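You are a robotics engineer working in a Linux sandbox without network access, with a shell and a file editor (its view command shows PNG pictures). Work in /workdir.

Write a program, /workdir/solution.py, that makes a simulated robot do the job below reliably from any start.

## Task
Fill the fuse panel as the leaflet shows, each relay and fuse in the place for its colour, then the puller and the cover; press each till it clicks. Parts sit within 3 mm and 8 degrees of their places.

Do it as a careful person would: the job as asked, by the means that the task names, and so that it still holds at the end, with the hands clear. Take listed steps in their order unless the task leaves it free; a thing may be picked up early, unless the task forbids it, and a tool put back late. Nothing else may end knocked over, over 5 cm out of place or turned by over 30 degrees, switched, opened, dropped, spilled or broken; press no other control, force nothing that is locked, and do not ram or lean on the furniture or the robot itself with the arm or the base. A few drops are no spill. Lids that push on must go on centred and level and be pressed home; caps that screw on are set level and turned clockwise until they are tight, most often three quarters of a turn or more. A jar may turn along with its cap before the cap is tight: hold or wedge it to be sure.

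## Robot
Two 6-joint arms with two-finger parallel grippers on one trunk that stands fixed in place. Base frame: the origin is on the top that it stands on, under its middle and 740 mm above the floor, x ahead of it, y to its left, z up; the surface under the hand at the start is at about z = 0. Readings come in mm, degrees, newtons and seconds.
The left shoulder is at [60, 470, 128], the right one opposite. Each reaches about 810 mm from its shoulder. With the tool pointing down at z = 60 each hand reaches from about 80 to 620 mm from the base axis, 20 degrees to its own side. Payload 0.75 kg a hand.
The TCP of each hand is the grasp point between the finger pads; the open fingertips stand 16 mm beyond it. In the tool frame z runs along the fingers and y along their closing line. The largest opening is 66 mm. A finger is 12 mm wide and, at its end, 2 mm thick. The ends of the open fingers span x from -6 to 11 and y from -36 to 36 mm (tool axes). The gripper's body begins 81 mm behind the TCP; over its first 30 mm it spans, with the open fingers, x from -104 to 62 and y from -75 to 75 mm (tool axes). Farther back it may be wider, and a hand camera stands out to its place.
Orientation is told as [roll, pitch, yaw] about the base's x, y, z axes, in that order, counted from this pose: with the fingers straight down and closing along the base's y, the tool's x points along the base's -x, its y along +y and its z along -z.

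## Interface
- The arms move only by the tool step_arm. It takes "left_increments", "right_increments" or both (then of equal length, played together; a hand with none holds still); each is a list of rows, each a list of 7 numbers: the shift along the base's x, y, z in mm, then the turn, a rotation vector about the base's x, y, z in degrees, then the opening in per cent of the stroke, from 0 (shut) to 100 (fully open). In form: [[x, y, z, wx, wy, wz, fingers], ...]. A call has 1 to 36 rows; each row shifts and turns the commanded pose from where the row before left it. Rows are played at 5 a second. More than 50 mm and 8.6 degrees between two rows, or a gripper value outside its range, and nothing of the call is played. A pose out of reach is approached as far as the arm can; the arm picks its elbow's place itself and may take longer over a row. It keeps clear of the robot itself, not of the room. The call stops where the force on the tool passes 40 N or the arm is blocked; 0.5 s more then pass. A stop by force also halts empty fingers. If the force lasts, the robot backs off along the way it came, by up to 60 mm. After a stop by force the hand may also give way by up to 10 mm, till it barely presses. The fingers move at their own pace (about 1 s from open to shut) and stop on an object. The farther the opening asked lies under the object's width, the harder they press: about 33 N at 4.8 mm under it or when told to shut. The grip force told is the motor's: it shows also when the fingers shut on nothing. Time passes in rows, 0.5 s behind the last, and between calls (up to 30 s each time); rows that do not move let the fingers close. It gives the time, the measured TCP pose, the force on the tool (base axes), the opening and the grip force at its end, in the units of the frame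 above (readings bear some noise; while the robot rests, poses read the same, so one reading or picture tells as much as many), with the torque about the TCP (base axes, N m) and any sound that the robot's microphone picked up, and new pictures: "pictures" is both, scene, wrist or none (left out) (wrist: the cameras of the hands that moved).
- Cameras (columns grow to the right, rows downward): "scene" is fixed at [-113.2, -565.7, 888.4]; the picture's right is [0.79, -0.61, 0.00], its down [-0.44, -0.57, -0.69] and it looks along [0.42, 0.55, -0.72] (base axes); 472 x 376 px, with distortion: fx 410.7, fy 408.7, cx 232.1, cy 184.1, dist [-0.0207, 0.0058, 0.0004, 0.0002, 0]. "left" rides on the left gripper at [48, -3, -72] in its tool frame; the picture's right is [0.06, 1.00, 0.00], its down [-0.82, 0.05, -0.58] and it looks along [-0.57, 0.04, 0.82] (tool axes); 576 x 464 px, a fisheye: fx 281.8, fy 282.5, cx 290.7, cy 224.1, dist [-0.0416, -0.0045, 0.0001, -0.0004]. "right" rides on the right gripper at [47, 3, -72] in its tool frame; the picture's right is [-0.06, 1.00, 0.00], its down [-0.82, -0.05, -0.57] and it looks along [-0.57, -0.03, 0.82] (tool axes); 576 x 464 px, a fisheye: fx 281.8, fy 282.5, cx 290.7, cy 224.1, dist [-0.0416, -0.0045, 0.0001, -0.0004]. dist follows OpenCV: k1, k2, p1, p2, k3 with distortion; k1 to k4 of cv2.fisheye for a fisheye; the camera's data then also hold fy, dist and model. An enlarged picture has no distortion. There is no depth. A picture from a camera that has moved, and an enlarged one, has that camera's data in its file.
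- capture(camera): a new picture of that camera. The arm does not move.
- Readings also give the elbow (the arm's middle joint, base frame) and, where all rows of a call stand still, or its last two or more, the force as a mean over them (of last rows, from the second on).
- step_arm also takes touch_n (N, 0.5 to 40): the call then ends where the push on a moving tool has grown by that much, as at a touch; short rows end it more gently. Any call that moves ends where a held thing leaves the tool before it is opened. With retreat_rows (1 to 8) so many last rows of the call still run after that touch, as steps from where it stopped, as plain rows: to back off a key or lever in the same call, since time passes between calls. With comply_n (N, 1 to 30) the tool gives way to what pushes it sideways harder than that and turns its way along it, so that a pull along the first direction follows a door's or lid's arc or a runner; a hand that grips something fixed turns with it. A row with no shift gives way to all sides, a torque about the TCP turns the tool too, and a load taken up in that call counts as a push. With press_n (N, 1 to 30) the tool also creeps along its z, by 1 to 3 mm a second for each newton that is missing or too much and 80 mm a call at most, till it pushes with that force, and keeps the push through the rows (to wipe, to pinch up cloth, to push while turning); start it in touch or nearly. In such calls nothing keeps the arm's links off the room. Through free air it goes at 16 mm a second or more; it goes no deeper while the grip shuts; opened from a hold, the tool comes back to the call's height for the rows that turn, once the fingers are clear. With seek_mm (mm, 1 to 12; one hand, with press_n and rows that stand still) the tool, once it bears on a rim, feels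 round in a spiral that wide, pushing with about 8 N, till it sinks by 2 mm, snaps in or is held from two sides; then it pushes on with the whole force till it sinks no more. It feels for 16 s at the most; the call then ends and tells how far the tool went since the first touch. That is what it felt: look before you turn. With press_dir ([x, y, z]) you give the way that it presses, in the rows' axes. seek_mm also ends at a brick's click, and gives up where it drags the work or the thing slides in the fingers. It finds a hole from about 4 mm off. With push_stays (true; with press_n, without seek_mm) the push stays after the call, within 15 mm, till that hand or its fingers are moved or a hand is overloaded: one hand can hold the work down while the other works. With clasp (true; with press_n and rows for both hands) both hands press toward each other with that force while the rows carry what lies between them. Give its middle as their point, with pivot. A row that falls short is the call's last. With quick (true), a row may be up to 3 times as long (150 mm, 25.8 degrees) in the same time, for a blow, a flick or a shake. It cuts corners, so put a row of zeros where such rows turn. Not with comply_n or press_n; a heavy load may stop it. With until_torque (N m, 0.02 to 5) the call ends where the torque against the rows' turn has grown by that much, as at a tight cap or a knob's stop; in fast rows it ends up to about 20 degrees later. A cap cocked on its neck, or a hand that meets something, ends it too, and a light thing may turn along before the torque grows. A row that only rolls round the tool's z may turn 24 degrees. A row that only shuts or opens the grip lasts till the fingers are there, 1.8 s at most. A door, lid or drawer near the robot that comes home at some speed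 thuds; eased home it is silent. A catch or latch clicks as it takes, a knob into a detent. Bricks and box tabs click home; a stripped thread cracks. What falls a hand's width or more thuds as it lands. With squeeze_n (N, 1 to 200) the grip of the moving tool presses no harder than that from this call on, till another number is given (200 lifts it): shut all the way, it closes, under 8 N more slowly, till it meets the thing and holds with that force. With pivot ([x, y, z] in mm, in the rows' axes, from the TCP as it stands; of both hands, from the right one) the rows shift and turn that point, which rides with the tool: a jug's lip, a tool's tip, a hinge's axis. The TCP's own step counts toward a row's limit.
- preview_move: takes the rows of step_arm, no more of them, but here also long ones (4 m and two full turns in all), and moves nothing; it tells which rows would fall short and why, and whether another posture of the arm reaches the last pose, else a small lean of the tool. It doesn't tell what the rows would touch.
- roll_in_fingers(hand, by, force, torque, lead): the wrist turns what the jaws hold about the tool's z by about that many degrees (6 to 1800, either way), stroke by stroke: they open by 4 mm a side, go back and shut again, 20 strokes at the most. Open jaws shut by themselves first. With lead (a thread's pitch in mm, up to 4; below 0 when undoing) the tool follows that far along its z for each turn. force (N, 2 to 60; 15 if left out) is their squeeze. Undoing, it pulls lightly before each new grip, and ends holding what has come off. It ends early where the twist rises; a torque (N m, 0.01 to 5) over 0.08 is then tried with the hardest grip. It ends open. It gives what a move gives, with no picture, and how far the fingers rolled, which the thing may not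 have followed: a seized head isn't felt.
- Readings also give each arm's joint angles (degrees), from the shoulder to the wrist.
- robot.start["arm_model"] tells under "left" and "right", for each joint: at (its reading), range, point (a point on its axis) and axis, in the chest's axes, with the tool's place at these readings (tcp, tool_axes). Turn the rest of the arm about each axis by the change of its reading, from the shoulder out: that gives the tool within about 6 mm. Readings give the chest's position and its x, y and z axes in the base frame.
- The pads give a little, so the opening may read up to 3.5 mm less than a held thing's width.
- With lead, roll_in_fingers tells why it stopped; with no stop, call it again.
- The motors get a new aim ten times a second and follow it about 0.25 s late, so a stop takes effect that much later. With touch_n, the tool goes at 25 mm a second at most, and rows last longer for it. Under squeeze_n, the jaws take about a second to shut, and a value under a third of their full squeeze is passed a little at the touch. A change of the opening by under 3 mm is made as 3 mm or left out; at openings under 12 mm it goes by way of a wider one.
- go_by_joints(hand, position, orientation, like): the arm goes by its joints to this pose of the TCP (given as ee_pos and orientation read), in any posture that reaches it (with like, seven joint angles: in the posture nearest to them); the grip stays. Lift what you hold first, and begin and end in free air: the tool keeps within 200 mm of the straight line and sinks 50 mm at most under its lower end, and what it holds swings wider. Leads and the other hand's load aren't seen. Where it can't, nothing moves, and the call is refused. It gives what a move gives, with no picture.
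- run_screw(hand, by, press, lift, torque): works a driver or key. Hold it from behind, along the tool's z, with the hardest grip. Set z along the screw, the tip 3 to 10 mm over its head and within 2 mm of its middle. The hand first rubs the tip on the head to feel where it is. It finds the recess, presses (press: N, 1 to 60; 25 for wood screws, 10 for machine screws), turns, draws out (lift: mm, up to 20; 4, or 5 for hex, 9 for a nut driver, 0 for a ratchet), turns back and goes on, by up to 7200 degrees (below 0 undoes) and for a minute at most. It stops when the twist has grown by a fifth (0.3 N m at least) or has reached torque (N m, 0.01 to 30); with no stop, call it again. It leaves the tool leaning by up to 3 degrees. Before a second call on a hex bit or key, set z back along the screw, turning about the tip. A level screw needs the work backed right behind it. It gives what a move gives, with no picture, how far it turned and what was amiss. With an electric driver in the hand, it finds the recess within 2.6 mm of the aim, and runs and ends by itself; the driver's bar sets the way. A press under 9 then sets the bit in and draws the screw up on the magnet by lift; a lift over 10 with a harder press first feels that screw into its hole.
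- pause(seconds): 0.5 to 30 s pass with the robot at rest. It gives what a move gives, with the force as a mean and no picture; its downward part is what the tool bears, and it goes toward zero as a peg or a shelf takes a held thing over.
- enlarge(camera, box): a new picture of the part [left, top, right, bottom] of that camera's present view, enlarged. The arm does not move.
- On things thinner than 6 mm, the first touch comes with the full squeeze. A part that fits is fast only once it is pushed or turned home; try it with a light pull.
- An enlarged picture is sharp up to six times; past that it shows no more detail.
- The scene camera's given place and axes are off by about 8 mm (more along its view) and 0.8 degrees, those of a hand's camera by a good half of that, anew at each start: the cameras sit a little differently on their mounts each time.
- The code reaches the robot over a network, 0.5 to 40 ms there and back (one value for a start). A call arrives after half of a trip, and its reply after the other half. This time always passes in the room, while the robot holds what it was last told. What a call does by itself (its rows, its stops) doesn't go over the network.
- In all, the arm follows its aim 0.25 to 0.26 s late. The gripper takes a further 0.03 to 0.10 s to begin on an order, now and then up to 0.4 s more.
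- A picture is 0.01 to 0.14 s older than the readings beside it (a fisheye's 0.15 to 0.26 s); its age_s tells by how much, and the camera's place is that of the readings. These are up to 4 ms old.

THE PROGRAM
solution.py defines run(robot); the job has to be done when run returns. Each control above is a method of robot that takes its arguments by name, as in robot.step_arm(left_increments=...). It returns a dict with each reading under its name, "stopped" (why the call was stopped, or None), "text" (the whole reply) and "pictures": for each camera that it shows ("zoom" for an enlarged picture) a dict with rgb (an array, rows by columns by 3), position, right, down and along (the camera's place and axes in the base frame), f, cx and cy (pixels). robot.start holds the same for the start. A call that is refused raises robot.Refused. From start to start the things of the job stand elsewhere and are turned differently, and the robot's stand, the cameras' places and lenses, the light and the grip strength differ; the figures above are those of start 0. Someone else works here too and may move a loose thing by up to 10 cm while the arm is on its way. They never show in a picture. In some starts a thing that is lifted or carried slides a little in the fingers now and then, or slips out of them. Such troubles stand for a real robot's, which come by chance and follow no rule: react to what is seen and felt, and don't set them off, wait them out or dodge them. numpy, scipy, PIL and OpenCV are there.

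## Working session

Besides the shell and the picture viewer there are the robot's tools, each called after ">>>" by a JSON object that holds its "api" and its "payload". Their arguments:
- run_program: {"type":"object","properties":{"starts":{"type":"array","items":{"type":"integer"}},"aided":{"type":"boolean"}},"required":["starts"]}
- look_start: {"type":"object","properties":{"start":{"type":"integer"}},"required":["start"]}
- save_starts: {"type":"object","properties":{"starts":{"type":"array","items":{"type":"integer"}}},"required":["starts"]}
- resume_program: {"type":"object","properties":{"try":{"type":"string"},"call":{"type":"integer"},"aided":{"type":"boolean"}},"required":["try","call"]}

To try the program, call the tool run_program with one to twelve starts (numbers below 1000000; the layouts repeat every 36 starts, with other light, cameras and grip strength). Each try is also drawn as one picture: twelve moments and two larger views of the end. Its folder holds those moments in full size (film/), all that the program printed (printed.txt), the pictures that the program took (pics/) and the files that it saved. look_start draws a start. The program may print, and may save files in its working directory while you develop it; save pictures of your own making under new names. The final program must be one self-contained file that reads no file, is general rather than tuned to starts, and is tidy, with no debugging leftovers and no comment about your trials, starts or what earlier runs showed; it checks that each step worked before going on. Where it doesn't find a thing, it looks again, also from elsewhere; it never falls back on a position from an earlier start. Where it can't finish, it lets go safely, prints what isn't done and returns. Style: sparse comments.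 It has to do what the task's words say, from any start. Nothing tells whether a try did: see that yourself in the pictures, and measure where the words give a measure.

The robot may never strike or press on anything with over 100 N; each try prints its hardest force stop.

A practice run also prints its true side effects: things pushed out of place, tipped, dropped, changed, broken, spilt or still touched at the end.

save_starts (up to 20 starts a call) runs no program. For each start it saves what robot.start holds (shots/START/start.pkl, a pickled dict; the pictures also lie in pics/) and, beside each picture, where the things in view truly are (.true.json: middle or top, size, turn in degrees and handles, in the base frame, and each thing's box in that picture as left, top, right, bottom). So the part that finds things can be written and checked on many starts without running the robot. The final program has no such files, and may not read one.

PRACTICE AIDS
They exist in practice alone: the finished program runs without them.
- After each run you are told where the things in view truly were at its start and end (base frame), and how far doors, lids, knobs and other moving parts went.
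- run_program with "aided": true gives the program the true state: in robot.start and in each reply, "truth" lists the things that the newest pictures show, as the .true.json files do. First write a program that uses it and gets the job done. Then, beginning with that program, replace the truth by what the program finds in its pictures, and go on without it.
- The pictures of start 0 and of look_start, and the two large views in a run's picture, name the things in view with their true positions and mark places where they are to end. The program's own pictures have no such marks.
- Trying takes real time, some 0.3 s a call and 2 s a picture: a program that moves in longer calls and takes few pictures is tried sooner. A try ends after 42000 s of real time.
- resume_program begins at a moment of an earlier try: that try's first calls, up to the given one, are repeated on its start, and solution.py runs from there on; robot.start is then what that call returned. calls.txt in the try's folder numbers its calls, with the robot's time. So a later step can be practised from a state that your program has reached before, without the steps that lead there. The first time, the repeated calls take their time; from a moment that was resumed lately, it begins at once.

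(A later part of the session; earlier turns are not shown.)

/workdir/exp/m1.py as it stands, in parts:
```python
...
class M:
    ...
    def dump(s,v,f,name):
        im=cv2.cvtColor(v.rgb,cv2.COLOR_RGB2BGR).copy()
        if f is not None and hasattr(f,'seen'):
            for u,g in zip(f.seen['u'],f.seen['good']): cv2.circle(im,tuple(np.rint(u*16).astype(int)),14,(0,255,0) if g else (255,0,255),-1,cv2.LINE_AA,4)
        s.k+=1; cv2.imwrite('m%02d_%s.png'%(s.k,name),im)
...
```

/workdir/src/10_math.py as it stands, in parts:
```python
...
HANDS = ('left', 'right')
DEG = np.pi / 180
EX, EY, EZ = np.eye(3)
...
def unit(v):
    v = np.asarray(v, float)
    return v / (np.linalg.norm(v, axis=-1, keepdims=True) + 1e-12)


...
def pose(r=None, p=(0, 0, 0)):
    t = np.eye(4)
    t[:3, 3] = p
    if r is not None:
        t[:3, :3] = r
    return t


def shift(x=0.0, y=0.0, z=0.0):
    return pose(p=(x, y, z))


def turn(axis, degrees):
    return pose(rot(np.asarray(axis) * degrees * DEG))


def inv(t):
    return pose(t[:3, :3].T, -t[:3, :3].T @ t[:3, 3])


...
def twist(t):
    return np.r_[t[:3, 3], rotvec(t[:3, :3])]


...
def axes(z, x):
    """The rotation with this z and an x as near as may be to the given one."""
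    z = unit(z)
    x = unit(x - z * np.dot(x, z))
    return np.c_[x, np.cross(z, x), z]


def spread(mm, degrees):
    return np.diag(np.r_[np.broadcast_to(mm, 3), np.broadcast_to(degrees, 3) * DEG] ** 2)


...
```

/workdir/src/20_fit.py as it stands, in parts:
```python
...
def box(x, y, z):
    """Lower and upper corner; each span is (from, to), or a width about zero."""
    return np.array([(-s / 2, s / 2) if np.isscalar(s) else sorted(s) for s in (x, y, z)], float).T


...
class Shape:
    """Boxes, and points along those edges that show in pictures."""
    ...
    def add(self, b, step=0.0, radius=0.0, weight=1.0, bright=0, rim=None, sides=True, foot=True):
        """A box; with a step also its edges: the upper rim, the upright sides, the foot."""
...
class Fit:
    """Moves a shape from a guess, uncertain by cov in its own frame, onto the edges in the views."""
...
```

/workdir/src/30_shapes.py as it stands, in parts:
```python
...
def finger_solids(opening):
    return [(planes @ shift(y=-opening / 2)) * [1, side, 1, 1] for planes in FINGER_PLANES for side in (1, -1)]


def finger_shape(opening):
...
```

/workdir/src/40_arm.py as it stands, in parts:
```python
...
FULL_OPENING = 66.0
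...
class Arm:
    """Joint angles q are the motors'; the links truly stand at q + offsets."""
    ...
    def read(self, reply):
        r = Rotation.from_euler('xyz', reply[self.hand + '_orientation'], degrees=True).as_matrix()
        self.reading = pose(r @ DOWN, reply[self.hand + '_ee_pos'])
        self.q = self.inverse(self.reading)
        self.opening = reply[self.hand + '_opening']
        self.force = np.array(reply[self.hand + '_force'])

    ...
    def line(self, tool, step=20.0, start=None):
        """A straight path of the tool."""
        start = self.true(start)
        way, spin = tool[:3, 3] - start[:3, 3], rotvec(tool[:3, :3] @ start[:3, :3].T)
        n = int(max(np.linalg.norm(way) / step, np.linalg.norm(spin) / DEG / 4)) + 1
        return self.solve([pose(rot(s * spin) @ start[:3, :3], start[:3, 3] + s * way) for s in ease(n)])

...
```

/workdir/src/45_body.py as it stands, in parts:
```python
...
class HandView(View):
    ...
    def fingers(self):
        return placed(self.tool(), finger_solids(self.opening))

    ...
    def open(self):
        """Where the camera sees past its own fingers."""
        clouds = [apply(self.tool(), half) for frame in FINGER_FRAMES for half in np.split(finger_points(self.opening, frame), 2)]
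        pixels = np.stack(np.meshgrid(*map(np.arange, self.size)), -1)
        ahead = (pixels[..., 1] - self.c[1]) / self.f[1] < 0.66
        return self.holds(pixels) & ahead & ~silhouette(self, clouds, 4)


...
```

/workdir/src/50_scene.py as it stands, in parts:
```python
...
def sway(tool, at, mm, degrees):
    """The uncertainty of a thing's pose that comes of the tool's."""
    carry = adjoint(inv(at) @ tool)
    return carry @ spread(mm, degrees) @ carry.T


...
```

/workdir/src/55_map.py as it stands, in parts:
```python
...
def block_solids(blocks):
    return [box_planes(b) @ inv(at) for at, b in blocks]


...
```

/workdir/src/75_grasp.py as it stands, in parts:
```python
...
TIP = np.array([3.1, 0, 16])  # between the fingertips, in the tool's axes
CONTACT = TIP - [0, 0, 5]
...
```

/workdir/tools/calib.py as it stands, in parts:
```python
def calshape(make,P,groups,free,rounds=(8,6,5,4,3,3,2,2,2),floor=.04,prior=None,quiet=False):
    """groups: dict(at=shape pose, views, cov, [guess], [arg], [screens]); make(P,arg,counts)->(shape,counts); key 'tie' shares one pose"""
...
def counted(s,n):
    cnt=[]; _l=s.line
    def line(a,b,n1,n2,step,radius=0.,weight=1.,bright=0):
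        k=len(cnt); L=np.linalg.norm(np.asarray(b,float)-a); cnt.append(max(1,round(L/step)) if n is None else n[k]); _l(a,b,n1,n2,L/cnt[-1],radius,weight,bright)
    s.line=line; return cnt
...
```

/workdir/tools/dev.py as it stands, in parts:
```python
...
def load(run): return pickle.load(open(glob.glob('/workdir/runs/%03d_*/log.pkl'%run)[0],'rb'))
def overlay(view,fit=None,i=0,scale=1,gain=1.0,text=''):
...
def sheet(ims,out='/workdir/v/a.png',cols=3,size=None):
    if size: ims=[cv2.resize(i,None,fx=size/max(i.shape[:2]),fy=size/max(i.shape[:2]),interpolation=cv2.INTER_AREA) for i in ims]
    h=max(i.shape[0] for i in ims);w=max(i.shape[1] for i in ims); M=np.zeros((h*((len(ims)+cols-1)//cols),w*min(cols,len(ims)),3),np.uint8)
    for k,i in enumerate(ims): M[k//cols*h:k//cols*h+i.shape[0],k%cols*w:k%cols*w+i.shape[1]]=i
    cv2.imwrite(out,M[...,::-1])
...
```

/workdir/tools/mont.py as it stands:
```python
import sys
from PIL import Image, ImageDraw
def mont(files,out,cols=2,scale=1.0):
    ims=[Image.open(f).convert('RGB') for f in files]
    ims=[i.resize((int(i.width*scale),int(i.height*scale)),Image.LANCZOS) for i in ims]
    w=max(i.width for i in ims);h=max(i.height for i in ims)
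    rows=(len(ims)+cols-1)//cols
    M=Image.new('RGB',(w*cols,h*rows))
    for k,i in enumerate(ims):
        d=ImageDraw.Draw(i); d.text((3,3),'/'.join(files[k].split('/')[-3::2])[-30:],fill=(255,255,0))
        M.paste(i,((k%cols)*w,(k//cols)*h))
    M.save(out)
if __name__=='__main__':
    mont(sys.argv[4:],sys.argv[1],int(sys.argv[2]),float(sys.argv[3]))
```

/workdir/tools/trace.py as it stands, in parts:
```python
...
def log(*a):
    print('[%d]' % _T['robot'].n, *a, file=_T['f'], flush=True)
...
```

```bash
cd /workdir && ls runs/020_start0/t08[0-3]*.jpg; tools/mont.py v/a.jpg 3 0.8 runs/020_start0/t0804_examine.jpg runs/020_start0/t0806_pick.jpg runs/020_start0/t0812_look_in_hand.jpg runs/020_start0/t0814_look_in_hand.jpg runs/020_start0/t0815_sight.jpg runs/020_start0/t0825_sight.jpg; awk '/INSTALL 13/{f=1} f' runs/020_start11/trace.txt | head -70 | cut -c1-180
```

```text
runs/020_start0/t0804_examine.jpg
runs/020_start0/t0804_sight.jpg
runs/020_start0/t0806_pick.jpg
runs/020_start0/t0812_look_in_hand.jpg
runs/020_start0/t0814_look_in_hand.jpg
runs/020_start0/t0815_sight.jpg
runs/020_start0/t0825_sight.jpg
runs/020_start0/t0837_sight.jpg
[734] INSTALL 13 ('puller', 'white', 28, -85) t=1081 real=1050 wait=999
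[734]   examine white?[326, -189, 25]0.64
[736]     fit sight right 0.91 n204 [-1.  -0.3 -0.3  0.2 -0.3  0.1]
[737]     fit pullers right 0.90 n47 [-0.   0.2  0.5 -0.1 -0.   0.6]
[737]     seen white[326, -189, 26]0.90
[737]   pick white[326, -189, 26]0.90 right axis 0 open+10 tilt 1 skew 0
[739]     fit pick right 0.69 n110 [-0.4 -0.8  1.5 -0.1  1.2  0.1]
[739] TROUBLE it does not lie as expected
[739]   recover
[741]   examine white?[269, 278, 25]0.29
[744]     fit sight left 0.84 n226 [-2.9 -0.2 -1.8 -0.   0.   0.1]
[745]     fit pullers left 0.34 n18 [-0.  -1.2  0.   0.1 -0.  -0.6]
[745]     seen 
[745]   examine white?[326, -189, 26]0.90
[748]     fit sight right 0.85 n130 [-1.8  0.9 -0.1  0.4 -0.   0.4]
[749]     fit pullers right 0.90 n128 [-1.5 -2.2  0.4 -1.8 -0.3 -1.5]
[749]     seen white[324, -191, 26]0.90
[749]   pick white[324, -191, 26]0.90 right axis 0 open+10 tilt 1 skew 0
[751]     fit pick right 0.63 n93 [ 0.5  1.1 -1.7 -0.4  0.2  0.9]
[751] TROUBLE it does not lie as expected
[751]   recover
[753]   examine white?[217, -145, 27]0.24
[755]     fit sight right 0.88 n309 [-0.9 -0.9 -0.7  0.2  0.3  0. ]
[756]     fit pullers right 0.44 n25 [ 7.6  0.8 -0.1 -0.   0.5  0.1]
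[756]     seen 
[756]   examine white?[324, -191, 26]0.90
[758]     fit sight right 0.75 n3 [-1.  -0.1 -0.4 -0.   0.1  0. ]
[759]     fit pullers right 0.76 n129 [ 0.6  1.4 -0.2  0.2 -0.4 -0.4]
[759]     seen white[325, -190, 26]0.76
[759]   pick white[325, -190, 26]0.76 right axis 0 open+10 tilt 2 skew 0
[762]     fit pick right 0.59 n83 [-0.2 -0.1 -3.3 -0.1  0.5  1.7]
[762] TROUBLE it does not lie as expected
[762]   recover
[764]   examine white?[325, -190, 26]0.76
[766]     fit sight right 0.77 n131 [-0.7 -1.1 -2.5 -0.1 -0.1  0.1]
[767]     fit pullers right 0.89 n166 [ 0.6 -1.   0.3 -0.2  0.1  2.7]
[767]     seen white[325, -190, 26]0.89
[767]   pick white[325, -190, 26]0.89 right axis 0 open+10 tilt 1 skew 0
[769]     fit pick right 0.60 n86 [-0.3  1.6 -2.2 -0.3  0.6 -1. ]
[769] TROUBLE it does not lie as expected
[769]   recover
[771]   examine white?[325, -190, 26]0.89
[773]     fit sight right 0.83 n142 [ 0.8 -0.3 -0.5 -0.1  0.2 -0. ]
[774]     fit pullers right 0.89 n161 [-0.6  0.7 -0.8  0.4 -0.3 -3.3]
[774]     seen white[325, -190, 25]0.89
[774]   pick white[325, -190, 25]0.89 right axis 0 open+10 tilt 2 skew 0
[776]     fit pick right 0.64 n90 [-0.9  0.5 -2.7 -0.1  0.5  2.2]
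[776] TROUBLE it does not lie as expected
[776]   recover
[778]   examine white?[325, -190, 25]0.89
[781]     fit sight right 0.00 n0 [0. 0. 0. 0. 0. 0.]
[782]     fit pullers right 0.74 n129 [ 0.3 -0.  -0.5  0.3  1.5  3.1]
[782]     seen white[326, -190, 25]0.74
[782]   pick white[326, -190, 25]0.74 right axis 0 open+10 tilt 0 skew 0
[785]     fit pick right 0.76 n108 [-0.4  0.1 -1.4  0.3 -0.2 -0.2]
[787]     line_up [-0.2 -0.   0.6]
[789]     grip right 0.0 11.7 32.7 [0.5 1.7 7.6]
[791]     fit look_in_hand right 0.58 n95 [-0.1  1.2 -0.1  2.2  0.5 -0.2]
[791]     fit look_in_hand right 0.57 n94 [-0.1  1.2 -0.6  1.6  0.4 -0.2]
[791]   plug in right axis 0 depth 28.8 yaw 90
[793]     fit look_in_hand right 0.61 n101 [-0.4 -0.1  0.5 -0.7  0.5  0.7]
[793]     fit look_in_hand right 0.68 n109 [ 0.   2.1  0.2  3.1 -0.1  0.4]
[794]     fit sight right 0.79 n108 [-0.3  0.7 -0.3  0.2 -0.3  0.3]
[798]     line_up [0.1 0.  1. ]
[800]     fit sight right 0.69 n65 [ 0.3 -0.  -0.2 -0.   0.  -0.1]
[802]     line_up [ 0.5 -0.3 -0.9]
[804]     fit sight right 0.74 n70 [ 0.3 -0.2 -0.2 -0.  -0.1 -0.1]
[806]     line_up [-0.3  0.6 -0.9]
[808]     push 6 [-0.6  0.5 11.   0.5 -0.1 -0.2] [ 2.   1.4 16.4] [] 
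[809]     push 12 [-0.4  1.9 10.3  1.1  0.2 -0.5] [ 2.1  1.3 21.8] [] bash: tools/mont.py: Permission denied
```

View /workdir/v/a.jpg

```text
The path /workdir/v/a.jpg does not exist. Please provide a valid path.
```

```bash
cd /workdir && chmod +x tools/mont.py; head -3 tools/mont.py; python3 tools/mont.py v/a.jpg 3 0.8 runs/020_start0/t0804_examine.jpg runs/020_start0/t0806_pick.jpg runs/020_start0/t0812_look_in_hand.jpg runs/020_start0/t0814_look_in_hand.jpg runs/020_start0/t0815_sight.jpg runs/020_start0/t0825_sight.jpg; python3 tools/mont.py v/b.jpg 3 0.8 runs/020_start11/t0739_pick.jpg runs/020_start11/t0762_pick.jpg runs/020_start11/t0767_pullers.jpg runs/020_start11/t0791_look_in_hand.jpg runs/020_start11/t0793_look_in_hand.jpg runs/020_start11/t0804_sight.jpg;  awk '/INSTALL 13/{f=1} f' runs/020_start11/trace.txt | sed -n 70,110p | cut -c1-180
```

```text
import sys
from PIL import Image, ImageDraw
def mont(files,out,cols=2,scale=1.0):
[809]     push 12 [-0.4  1.9 10.3  1.1  0.2 -0.5] [ 2.1  1.3 21.8] [] 
[810]     push 0 [-0.4  1.8 10.3  1.1  0.2 -0.5] [0.7 1.4 0.1] [] 
[811]   plugged False
[811]   plug in right axis 0 depth 28.9 yaw 89
[813]     fit look_in_hand right 0.59 n99 [-0.9  0.9  0.4 -2.7  0.8  1.2]
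[813]     fit look_in_hand right 0.62 n102 [-0.1 -0.4 -0.9 -6.2 -0.1  0.5]
[814]     fit sight right 0.76 n98 [-1.3  0.9 -1.3  0.3  0.1  0.2]
[816]     line_up [ 0.3 -0.2  0.4]
[818]     fit sight right 0.81 n81 [-0.1 -0.1 -0.2 -0.  -0.1 -0. ]
[820]     push 6 [ 0.6 -0.6 11.7  0.5 -0.2 -0.5] [ 0.9  0.  16.9] [] 
[821]     push 12 [ 0.4 -0.4 11.6  0.8  0.2 -0.8] [-3.4 -7.4 20.6] [] 
[822]     push 0 [ 0.6 -0.7 11.3  0.7  0.1 -0.7] [ 1.   0.5 -0.7] [] 
[823]   plugged False
[823]   plug in right axis 0 depth 29.4 yaw 88
[825]     fit look_in_hand right 0.64 n104 [ 1.5  0.7  1.4  1.3 -3.5 -2.2]
[825]     fit look_in_hand right 0.62 n106 [ 1.  -3.   0.1 -2.9 -1.6 -0.8]
[826]     fit sight right 0.82 n100 [-0.3  0.5  0.2  0.4 -0.3  0.1]
[828]     line_up [-0.1 -0.   0. ]
[830]     fit sight right 0.84 n86 [-0.3  0.5 -0.2  0.  -0.1  0.1]
[832]     push 6 [-0.8  0.1 12.8  0.3 -0.2  0.1] [ 0.3 -0.8 18.7] [] 
[833]     push 12 [-0.8  0.3 12.9  0.9  0.2 -0.3] [-1.6 -3.1 24. ] [] 
[834]     push 0 [-1.3 -0.7 13.   0.6  0.3 -0.4] [-4.  -6.8 -0.4] [] 
[835]   plugged False
[835] TROUBLE it sits badly in the fingers
[835]   recover
[836]   set down [ 324.8 -187.1   31. ]
[842]   examine white[324, -187, 25]0.90
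[844]     fit sight right 0.93 n205 [-0.6 -0.6 -0.3  0.2 -0.4  0.1]
[845]     fit pullers right 0.79 n46 [-0.1 -0.4 -0.3  0.1  0.   0.7]
[845]     seen white[324, -187, 25]0.79
[845]   pick white[324, -187, 25]0.79 right axis 0 open+10 tilt 4 skew 0
[847]     fit pick right 0.60 n87 [ 2.3 -2.3  1.7 -4.1  1.7 -0.2]
[847] TROUBLE it does not lie as expected
[847]   recover
[849]   examine white?[324, -187, 25]0.79
[851]     fit sight right 0.89 n136 [-2.2 -0.6 -1.7  0.1  0.1  0.3]
[852]     fit pullers right 0.35 n55 [-1.   1.6 -0.   0.2 -0.1  0.8]
[852]     seen white?[530, -629, 6]0.30
[852]   examine white?[530, -629, 6]0.30
[854]     fit sight right 0.00 n0 [0. 0. 0. 0. 0. 0.]
[855]     seen 
```

View /workdir/v/a.jpg

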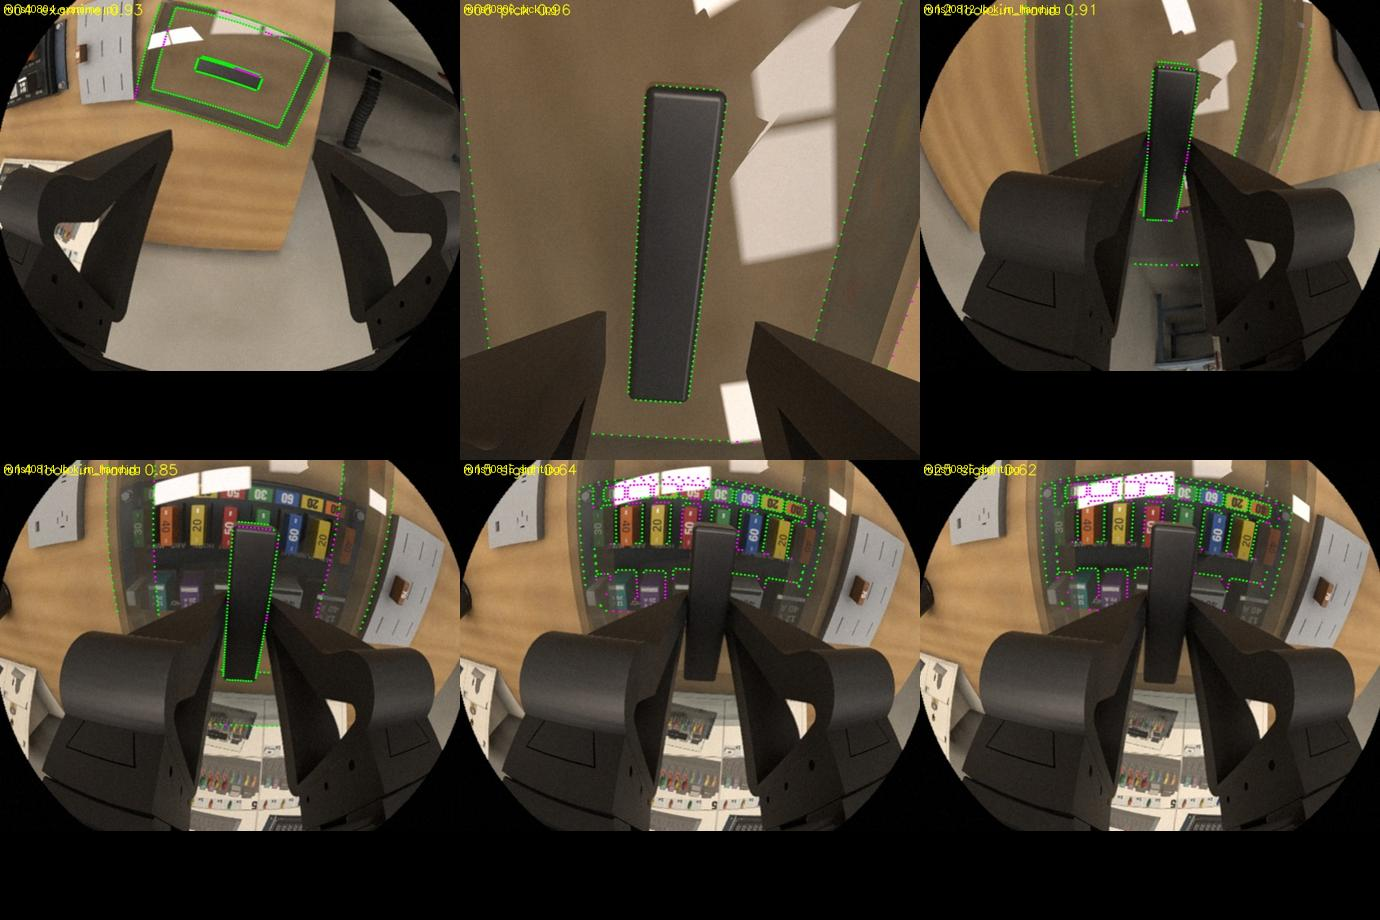

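View /workdir/v/b.jpg

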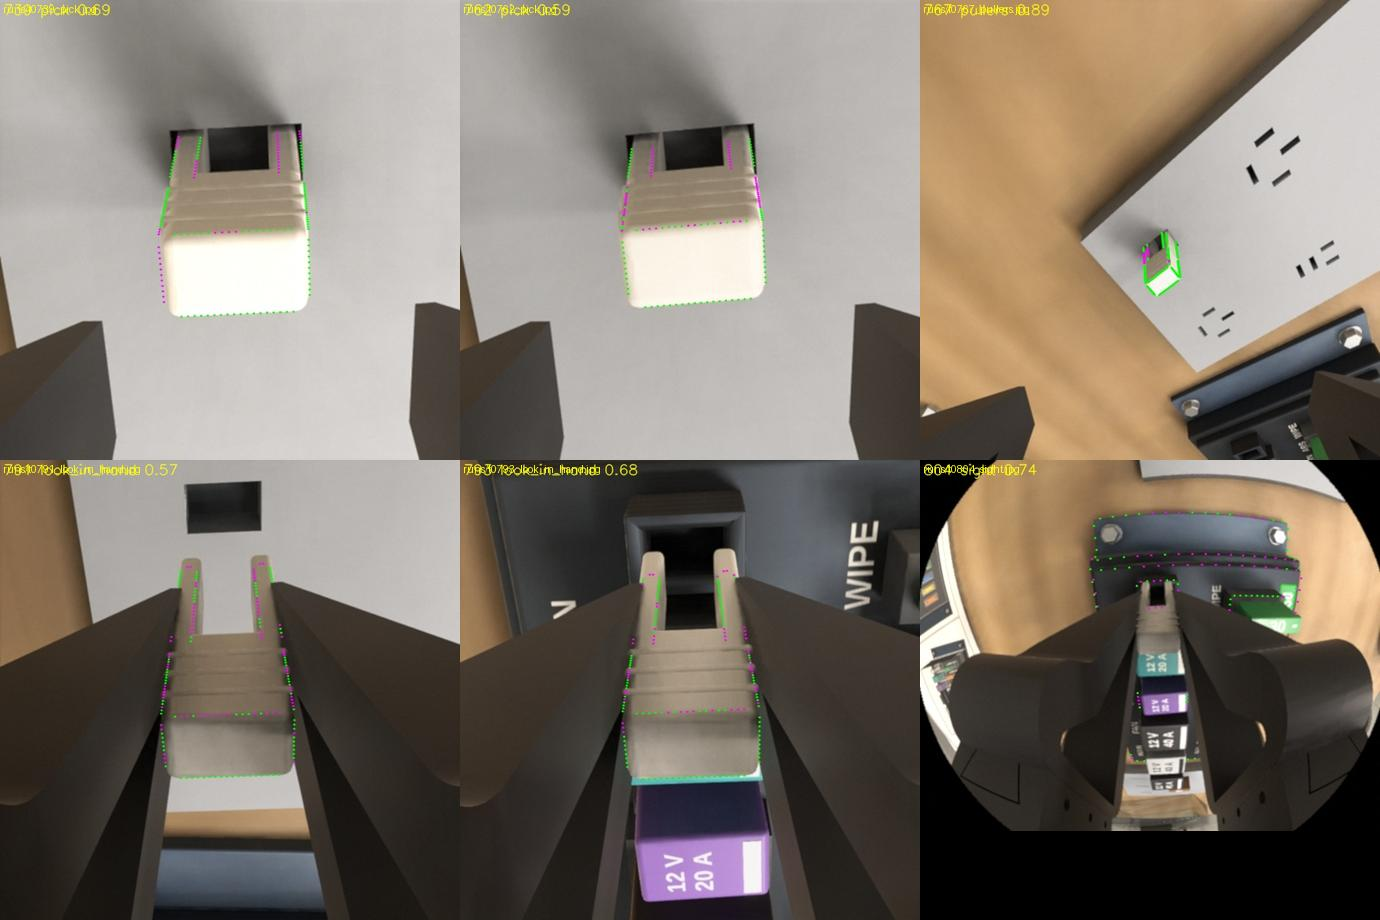

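```bash
cd /workdir && cat tools/calib.py tools/dev.py tools/data.py; ls runs/020_start0/pics | wc -l;  awk '/INSTALL 13/{f=1} /INSTALL 14/{f=0} f' runs/020_start0/trace.txt | cut -c1-150
```

```text
def calshape(make,P,groups,free,rounds=(8,6,5,4,3,3,2,2,2),floor=.04,prior=None,quiet=False):
    """groups: dict(at=shape pose, views, cov, [guess], [arg], [screens]); make(P,arg,counts)->(shape,counts); key 'tie' shares one pose"""
    P=dict(P); P0=dict(P); ties=sorted({g.get('tie',i) for i,g in enumerate(groups)},key=str); m=len(free); N=m+6*len(ties)
    for g in groups: g.setdefault('guess',g['at'].copy())
    for reach in rounds:
        data=[]; cache={}
        for i,g in enumerate(groups):
            a=g.get('arg')
            if a not in cache:
                s,cnt=make(P,a,None); cache[a]=(s,np.stack([(make({**P,k:P[k]+.01},a,cnt)[0].points[:,:3]-s.points[:,:3])/.01 for k in free],-1) if m else np.zeros((len(s.points),3,0)))
            s,D=cache[a]; o=m+6*ties.index(g.get('tie',i))
            for v in g['views']:
                e=edge_profiles(s,g['at'],v,g.get('screens',()),int(np.ceil(reach))+2)
                if e is None: continue
                J=np.zeros((len(e['u']),N)); J[:,:m]=np.einsum('ni,nik->nk',e['jac'][:,:3],D[e['index']]); J[:,o:o+6]=e['jac']
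                data.append((J,*ridges(e['strength'],floor),e['weight']))
        where=data[0][1]; J=np.concatenate([d[0] for d in data]); worth=np.concatenate([d[2] for d in data]); weight=np.concatenate([d[3] for d in data]); where=np.concatenate([d[1] for d in data])
        info=np.zeros((N,N)); off=np.zeros(N); info[range(m),range(m)]=[1/(prior or {}).get(k,3)**2 for k in free]; off[:m]=[P[k]-P0[k] for k in free]
        for i,g in enumerate(groups):
            o=m+6*ties.index(g.get('tie',i)); info[o:o+6,o:o+6]=np.linalg.inv(g['cov']); off[o:o+6]=twist(inv(g['guess'])@g['at'])
        d=np.zeros(N); rows=np.arange(len(J))
        for width in np.array([1,.7,.5,.4])*reach:
            gap=where-(J@d)[:,None]; pick=np.argmax(worth*np.exp(-(gap/(1.5*width))**2/2),1); miss,found=gap[rows,pick],worth[rows,pick]
            w=weight*found/(1+(miss/width)**2)**2; H=J.T*w@J+info; d=d+np.linalg.solve(H,J.T@(w*miss)-info@(off+d))
        for k,x in zip(free,d): P[k]+=x
        for i,g in enumerate(groups):
            o=m+6*ties.index(g.get('tie',i)); g['at']=g['at']@from_twist(d[o:o+6])
    sd=np.sqrt(np.diag(np.linalg.inv(H)))[:m]
    if not quiet: print('inl',((np.abs(miss)<1)&(found>0)).mean(),'med',np.median(np.abs(miss[found>0])),' '.join('%s=%.3f(%.2f)'%(k,P[k],s) for k,s in zip(free,sd)))
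    return P
def counted(s,n):
    cnt=[]; _l=s.line
    def line(a,b,n1,n2,step,radius=0.,weight=1.,bright=0):
        k=len(cnt); L=np.linalg.norm(np.asarray(b,float)-a); cnt.append(max(1,round(L/step)) if n is None else n[k]); _l(a,b,n1,n2,L/cnt[-1],radius,weight,bright)
    s.line=line; return cnt
def told_tool(r,h): return pose(Rotation.from_euler('xyz',r[h+'_orientation'],degrees=True).as_matrix()@np.diag([-1.,1,-1]),r[h+'_ee_pos'])
import glob, pickle, sys, time
for _f in sorted(glob.glob('/workdir/src/[0-9]*.py')): exec(compile(open(_f).read(),_f,'exec'))
np.set_printoptions(precision=2,suppress=True,linewidth=170)
def load(run): return pickle.load(open(glob.glob('/workdir/runs/%03d_*/log.pkl'%run)[0],'rb'))
def overlay(view,fit=None,i=0,scale=1,gain=1.0,text=''):
    im=np.clip(255*(view.rgb/255.)**(1/gain),0,255).astype(np.uint8); im=cv2.resize(im,None,fx=scale,fy=scale,interpolation=cv2.INTER_CUBIC)
    for f in (fit if isinstance(fit,(list,tuple)) else [fit]):
        if f is not None and hasattr(f,'seen'):
            s=f.seen
            for u,g,v in zip(s['u'],s['good'],s['view']):
                if v==i: cv2.circle(im,tuple(np.rint(((u+.5)*scale-.5)*16).astype(int)),14,(0,255,0) if g else (255,0,255),-1,cv2.LINE_AA,4)
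    cv2.putText(im,text,(3,14),0,.5,(255,255,0),1,cv2.LINE_AA)
    return im
def sheet(ims,out='/workdir/v/a.png',cols=3,size=None):
    if size: ims=[cv2.resize(i,None,fx=size/max(i.shape[:2]),fy=size/max(i.shape[:2]),interpolation=cv2.INTER_AREA) for i in ims]
    h=max(i.shape[0] for i in ims);w=max(i.shape[1] for i in ims); M=np.zeros((h*((len(ims)+cols-1)//cols),w*min(cols,len(ims)),3),np.uint8)
    for k,i in enumerate(ims): M[k//cols*h:k//cols*h+i.shape[0],k%cols*w:k%cols*w+i.shape[1]]=i
    cv2.imwrite(out,M[...,::-1])
exec(open('/workdir/tools/calib.py').read())
def pks(run):
    out=[]; f=open(glob.glob(f'/workdir/runs/{run}*/log.pks')[0],'rb')
    while True:
        try: out.append(pickle.load(f))
        except Exception: return out
exec(open('/workdir/tools/dev.py').read())
import types
def unpack(d,arms):
    a=arms[d['hand']]; v=HandView.__new__(HandView); View.__init__(v,d['picture'],d['at'],a.gain); v.arm,v.q,v.opening=a,d['q'],d['opening']; return v
def dataset(run):
    D=pickle.load(open(glob.glob(f'/workdir/runs/{run}/data.pkl')[0],'rb')); st=pickle.load(open(f'/workdir/runs/{run}/log.pks','rb'))['reply']
    arms={h:Arm(st,h) for h in HANDS}
    for h,a in arms.items(): a.__dict__.update(D['arms'][h])
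    J=Scene(); J.arms=list(arms.values()); J.panel=Thing('panel','black',D['panel']); J.carriers=[Thing('carrier','grey',c) for c in D['carriers']]; J.cover=Thing('cover','clear',D['cover'])
    J.views=[unpack(v,arms) for v in D['survey']]; J.clutter=Clutter()
    for v in J.views: J.clutter.carve(v,J.fixtures())
    J.ground,t=J.clutter.heights([a.shoulder for a in J.arms]); J.outside=Relief([],t)
    T=[t for t in st['truth'] if t['name'] in('cube relay','slim relay','maxi fuse')]; col={tuple(t['centre']):s[:2] for t,s in zip(T,SOCKETS)}
    for e in D['data']:
        t=e['truth']; e['kind'],e['colour']=col.get(tuple(t['centre']),('puller','cream') if 'puller' in t['name'] else ('cover','clear')); e['wide']=unpack(e['wide'],arms); e['zoom']=unpack(e['zoom'],arms)
    J.truth=[(s[:2],t) for t,s in zip(T,SOCKETS)]; J.alltruth=D['truth']
    return J,D['data']
RUNS=['018_start4','019_start0','019_start10','019_start11','019_start13']
400
[735] INSTALL 13 ('puller', 'white', 28, -85) t=1168 real=1066 wait=1017
[735]   examine white?[266, -118, 24]0.62
[738]     fit sight right 0.96 n211 [-1.2  1.3  0.1  0.2  0.1  0.2]
[739]     fit pullers right 1.00 n58 [ 0.2  0.4  0.3 -0.   0.1  1. ]
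[739]     seen white[266, -118, 24]1.00
[739]   pick white[266, -118, 24]1.00 right axis 0 open+10 tilt 10 skew 0
[741]     fit pick right 0.82 n40 [-0.5  1.   2.1 -0.  -0.   0.1]
[745]     line_up [-0.5 -0.5  0.6]
[747]     grip right 0.0 12.0 33.6 [1.  0.6 5. ]
[749]     fit look_in_hand right 0.66 n93 [ 0.7  0.7 -1.   0.9 -1.1  0.5]
[749]     fit look_in_hand right 0.71 n86 [ 0.4 -0.  -0.9 -0.2 -0.7 -0. ]
[749]   plug in right axis 0 depth 26.9 yaw 90
[751]     fit look_in_hand right 0.76 n94 [-0.3 -0.7  0.2 -1.1  0.5 -0.5]
[752]     fit sight right 0.83 n185 [-0.1  0.2  0.1  0.  -0.4 -0.1]
[760]     line_up [ 0.1  0.3 -1.3]
[762]     fit sight right 0.81 n156 [-0.   0.6 -0.2 -0.1  0.   0.3]
[766]     line_up [ 0.2  0.2 -0.8]
[768]     fit sight right 0.81 n148 [-0.2 -0.5  0.  -0.1 -0.   0. ]
[770]     push 6 [ 0.2 -0.1 -0.3 -0.1 -0.   0.2] [-3.6 -6.2  2.2] [] 
[771]     push 12 [ 0.2  0.  -0.5 -0.1 -0.3  0.3] [ 3.5  7.7 11.4] [] 
[772]     push 19 [ 0.2  0.  -0.7 -0.3 -0.7  0.5] [ 5.5 12.6 15.7] [] 
[773]     push 26 [ 0.3 -0.  -1.7 -0.4 -1.2  0.7] [ 8.2 15.7 23.8] ['snap'] 
[774]     push 0 [ 0.6 -0.2 -1.7 -0.4 -1.2  0.7] [ 4.4  8.4 -0.7] ['snap'] 
[776]   plugged True
```

```bash
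cd /workdir && cat > tools/replay.py <<'E'
exec(open('/workdir/tools/dev.py').read())
def scan(run, wanted):
    """call number -> (reply with the last readings, picture record); streams the log"""
    f=open(glob.glob(f'/workdir/runs/{run}*/log.pks')[0],'rb'); out={}; start=last=pickle.load(f)['reply']
    while len(out)<len(wanted):
        try: e=pickle.load(f)
        except Exception: break
        if 'left_ee_pos' in e['reply']: last=e['reply']
        if e['n'] in wanted: out[e['n']]=(last,e)
    return start,out
def arms_of(start,offsets=None):
    arms={h:Arm(start,h) for h in HANDS}
    for k,(h,arm) in enumerate(arms.items()):
        view=HandView(start['pictures'][h],arm); view.at=arm.mount
        fit=Fit(finger_shape(FULL_OPENING),np.eye(4),sway(arm.mount,np.eye(4),[3,3,5],[.3,.3,.5]),[view],floor=0.03)
        arm.mount=inv(fit.at)@arm.mount
        if offsets is not None: arm.offsets=np.array(offsets[k])*DEG
    return arms
def views(run,wanted,offsets=None):
    start,got=scan(run,set(wanted)); arms=arms_of(start,offsets); out={}
    for n in wanted:
        last,e=got[n]; arm=arms[e['kw']['camera']]; arm.read(last); out[n]=HandView(list(e['reply']['pictures'].values())[0],arm)
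    return out
E
cat > exp/p1.py <<'E'
exec(open('/workdir/tools/replay.py').read())
A=views('020_start11',[767,774,782,791,793,759]); B=views('020_start0',[739,741,749,751])
pickle.dump({**{('a',k):(v.rgb,v.f,v.c,v.at,v.arm.mount,v.opening,v.arm.gain) for k,v in A.items()},**{('b',k):(v.rgb,v.f,v.c,v.at,v.arm.mount,v.opening,v.arm.gain) for k,v in B.items()}},open('/workdir/exp/puller.pkl','wb'))
def crop(v,c,h): 
    return cv2.resize(v.rgb[max(0,c[1]-h):c[1]+h,max(0,c[0]-h):c[0]+h],(560,560),interpolation=cv2.INTER_CUBIC)
print(A[767].rgb.shape)
sheet([A[793].rgb,B[749].rgb,A[774].rgb,A[782].rgb],'/workdir/v/a.jpg',2)
E
python3 exp/p1.py
```

```text
(576, 576, 3)
```

View /workdir/v/a.jpg

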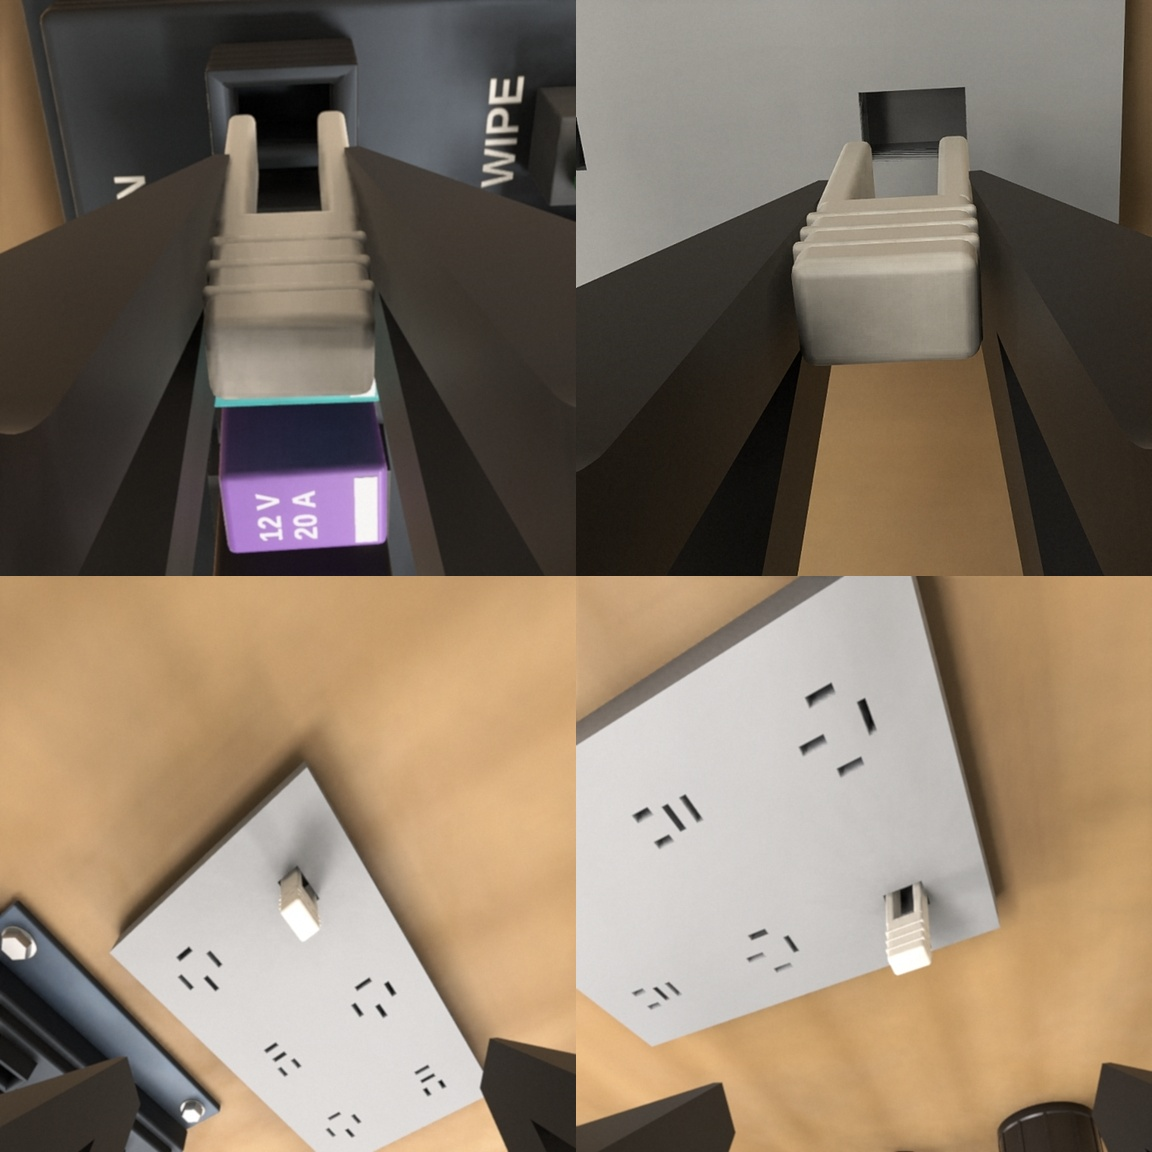

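```bash
cd /workdir && grep -n "fit pullers\|fit pick\|fit look_in" runs/020_start11/trace.txt | awk -F'[][]' '$2>=737 && $2<850 {print $2}' | uniq | tr '\n' ' '; grep survey runs/020_start11/trace.txt | head -1 | cut -c1-250;  grep survey runs/020_start0/trace.txt | head -1 | cut -c1-250; ls runs/020_start11 | grep -v jpg; grep -i puller runs/020_start11/*.txt | grep -v trace | head -5 | cut -c1-300
```

```text
737 739 745 749 751 756 759 762 767 769 774 776 782 785 791 793 813 825 845 847 [34] survey 10 [317.   36.6  -0.    0.   -0.   -0.5] [array([ 1.1, -1. ,  1.1, -2.6, -1. , -0.6]), array([-2. , -1. ,  1. ,  4.9, -0. ,  2.3])] carriers [array([328.4, 250.4]), array([ 268.5, -167.7])] cover [366.1 429.4   1.9  -0.    0.1  21.5] blac
[34] survey 11 [313.6 135.7  -0.   -0.   -0.    0.4] [array([ 1.4, -0.3,  0.5, -2.7,  0.8,  0.5]), array([-0.1,  0. ,  0.3,  0.7, -0.4,  2.8])] carriers [array([211.9, -89.7]), array([321.8, 351.1])] cover [545.5 -33.6   0.1  -0.1   0.   87.1] black?
calls.txt
film
film.png
log.pks
pics
printed.txt
solution.py
trace.txt
runs/020_start11/printed.txt:white puller: it does not lie as expected
runs/020_start11/printed.txt:white puller: it does not lie as expected
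runs/020_start11/printed.txt:white puller: it does not lie as expected
runs/020_start11/printed.txt:white puller: it does not lie as expected
runs/020_start11/printed.txt:white puller: it does not lie as expected
```

```bash
cd /workdir && cat > exp/p2.py <<'E'
exec(open('/workdir/tools/replay.py').read())
A=views('020_start11',[737,739,749,751,759,762,767,769,774,776,782,785,791,793,813,825],[[1.1,-1,1.1,-2.6,-1,-.6],[-2,-1,1,4.9,0,2.3]])
B=views('020_start0',[739,741,749,751],[[1.4,-.3,.5,-2.7,.8,.5],[-.1,0,.3,.7,-.4,2.8]])
pickle.dump((A,B),open('/workdir/exp/puller.pkl','wb'))
E
python3 exp/p2.py
cat > exp/p3.py <<'E'
exec(open('/workdir/tools/replay.py').read())
A,B=pickle.load(open('/workdir/exp/puller.pkl','rb'))
def make(P,arg,cnt):
    s=Shape(); c=counted(s,cnt)
    s.add(box(P['W'],P['T'],(P['Hb'],42)),0.6,P['r'],foot=False)
    for side in (-1,1):
        s.add(box((P['Xi']*side,P['Xo']*side),P['Tl'],(0,P['Hb'])),1.2,0.5,rim=False,foot=False)
        for f in (-1,1):
            s.line([side*(P['Xi']+.4),f*P['Te']/2,0],[side*(P['Xo']-.4),f*P['Te']/2,0],-EZ,f*EY,0.25)
        s.line([-P['Xi'],side*P['T']/2,P['Hb']],[P['Xi'],side*P['T']/2,P['Hb']],-EZ,side*EY,0.5,0.3)
        for k in range(3):
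            z=P['z0']+k*P['dz']
            s.line([-5.5,side*(P['T']/2+.2),z],[5.5,side*(P['T']/2+.2),z],side*EY,unit(side*EY+.01*EZ),1.2,0,.5)
    return s,c
P=dict(W=13,T=8,Hb=23.5,r=.8,Xi=3.5,Xo=6.4,Tl=7.8,Te=7,z0=28.5,dz=4.3)
S=make(P,None,None)[0]
G=[]
def hand(v,depth):
    v.at=v.arm.mount; best=None
    for d in (depth-2,depth,depth+2):
        g=inv(pose(axes(-EZ,EY),[0,0,42-d]-axes(-EZ,EY)@TIP))
        f=Fit(S,g,sway(shift(*CONTACT),g,[2,.7,2],[2,5,2]),[v],finger_solids(v.opening),floor=.03)
        if best is None or f.score>best.score: best=f
    print('hand',round(best.share,2),best.count,twist(inv(g)@best.at)*[1,1,1,57,57,57])
    G.append(dict(at=best.at,views=[v],cov=spread(2,3),screens=finger_solids(v.opening)))
for k in (791,793,813,825): hand(A[k],28)
for k in (749,751): hand(B[k],26)
def slot(v,x,y,yaw):
    best=None
    for a in yaw:
        g=shift(x,y,4)@turn(EZ,a); scr=block_solids([(g,box(60,60,(-4,11.5)))])+v.fingers()
        f=Fit(S,g,spread([3.5,3.5,1],[1,1,3]),[v],scr,floor=.03)
        if best is None or f.score>best.score: best=f
    print('slot',round(best.share,2),best.count,twist(best.at)*[1,1,1,57,57,57])
    if best.share>.6: G.append(dict(at=best.at,views=[v],cov=spread(1.5,1),screens=scr))
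for k in (739,751,759,762,767,769,774,776,782,785): slot(A[k],325,-190,range(-12,13,6))
for k in (741,): slot(B[k],266,-118,range(-12,13,6))
P=calshape(make,P,G,list(P),rounds=(4,3,3,2,2,2),floor=.03)
S=make(P,None,None)[0]
F=[Fit(S,g['at'],g['cov'],g['views'],g['screens'],floor=.03,searches=0) for g in G]
print([round(f.share,2) for f in F])
sheet([overlay(G[k]['views'][0],F[k]) for k in (0,1,4,6,9,10)],'/workdir/v/a.jpg',3,460)
E
python3 exp/p3.py
```

```text
hand 0.65 147 [ 0.36 -1.27 -3.6   1.3  -0.31 -0.38]
hand 0.62 147 [ 0.06  0.49 -1.34  2.39 -0.62  0.25]
hand 0.68 152 [ 0.02  2.35  0.45  6.79  1.46 -0.93]
hand 0.75 156 [-0.14  0.82 -3.14  7.59  1.2  -0.15]
hand 0.62 126 [ 0.16 -0.66 -2.35 -8.94 -0.2  -0.34]
hand 0.64 128 [ 0.29 -1.02 -2.96 -8.96 -0.7  -0.2 ]
slot 0.69 141 [ 325.19 -189.15    4.87    2.11   -0.92    3.34]
slot 0.73 150 [ 324.92 -190.86    5.46   -0.12   -0.48    3.53]
slot 0.91 220 [ 325.37 -190.99    4.07   -1.74   -1.16    4.14]
slot 0.71 140 [ 325.05 -191.37    3.87   -1.96   -0.75    3.44]
slot 0.97 242 [ 325.4  -190.29    3.69    0.92   -1.23    4.53]
slot 0.66 126 [ 325.46 -188.88    2.64    1.03   -1.41    3.41]
slot 0.88 213 [ 324.3  -189.38    3.36    0.42    0.17    2.21]
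slot 0.73 147 [ 325.01 -190.75    5.25   -0.11   -0.54    3.49]
slot 0.86 205 [ 325.29 -191.2     3.85   -1.49    0.16    5.74]
slot 0.71 133 [ 325.39 -189.45    4.58    1.88   -0.65    3.81]
slot 0.97 93 [ 266.18 -116.28    6.54   -1.16    0.05   -1.95]
inl 0.6818058199619255 med 0.40609298888454526 W=13.037(0.05) T=8.064(0.03) Hb=23.938(0.10) r=0.800(3.00) Xi=3.438(0.02) Xo=6.409(0.03) Tl=7.910(0.15) Te=7.000(3.00) z0=29.043(0.09) dz=3.993(0.05)
[np.float64(0.64), np.float64(0.6), np.float64(0.63), np.float64(0.8), np.float64(0.62), np.float64(0.64), np.float64(0.59), np.float64(0.74), np.float64(0.89), np.float64(0.73), np.float64(0.97), np.float64(0.68), np.float64(0.88), np.float64(0.72), np.float64(0.89), np.float64(0.71), np.float64(0.99)]
```

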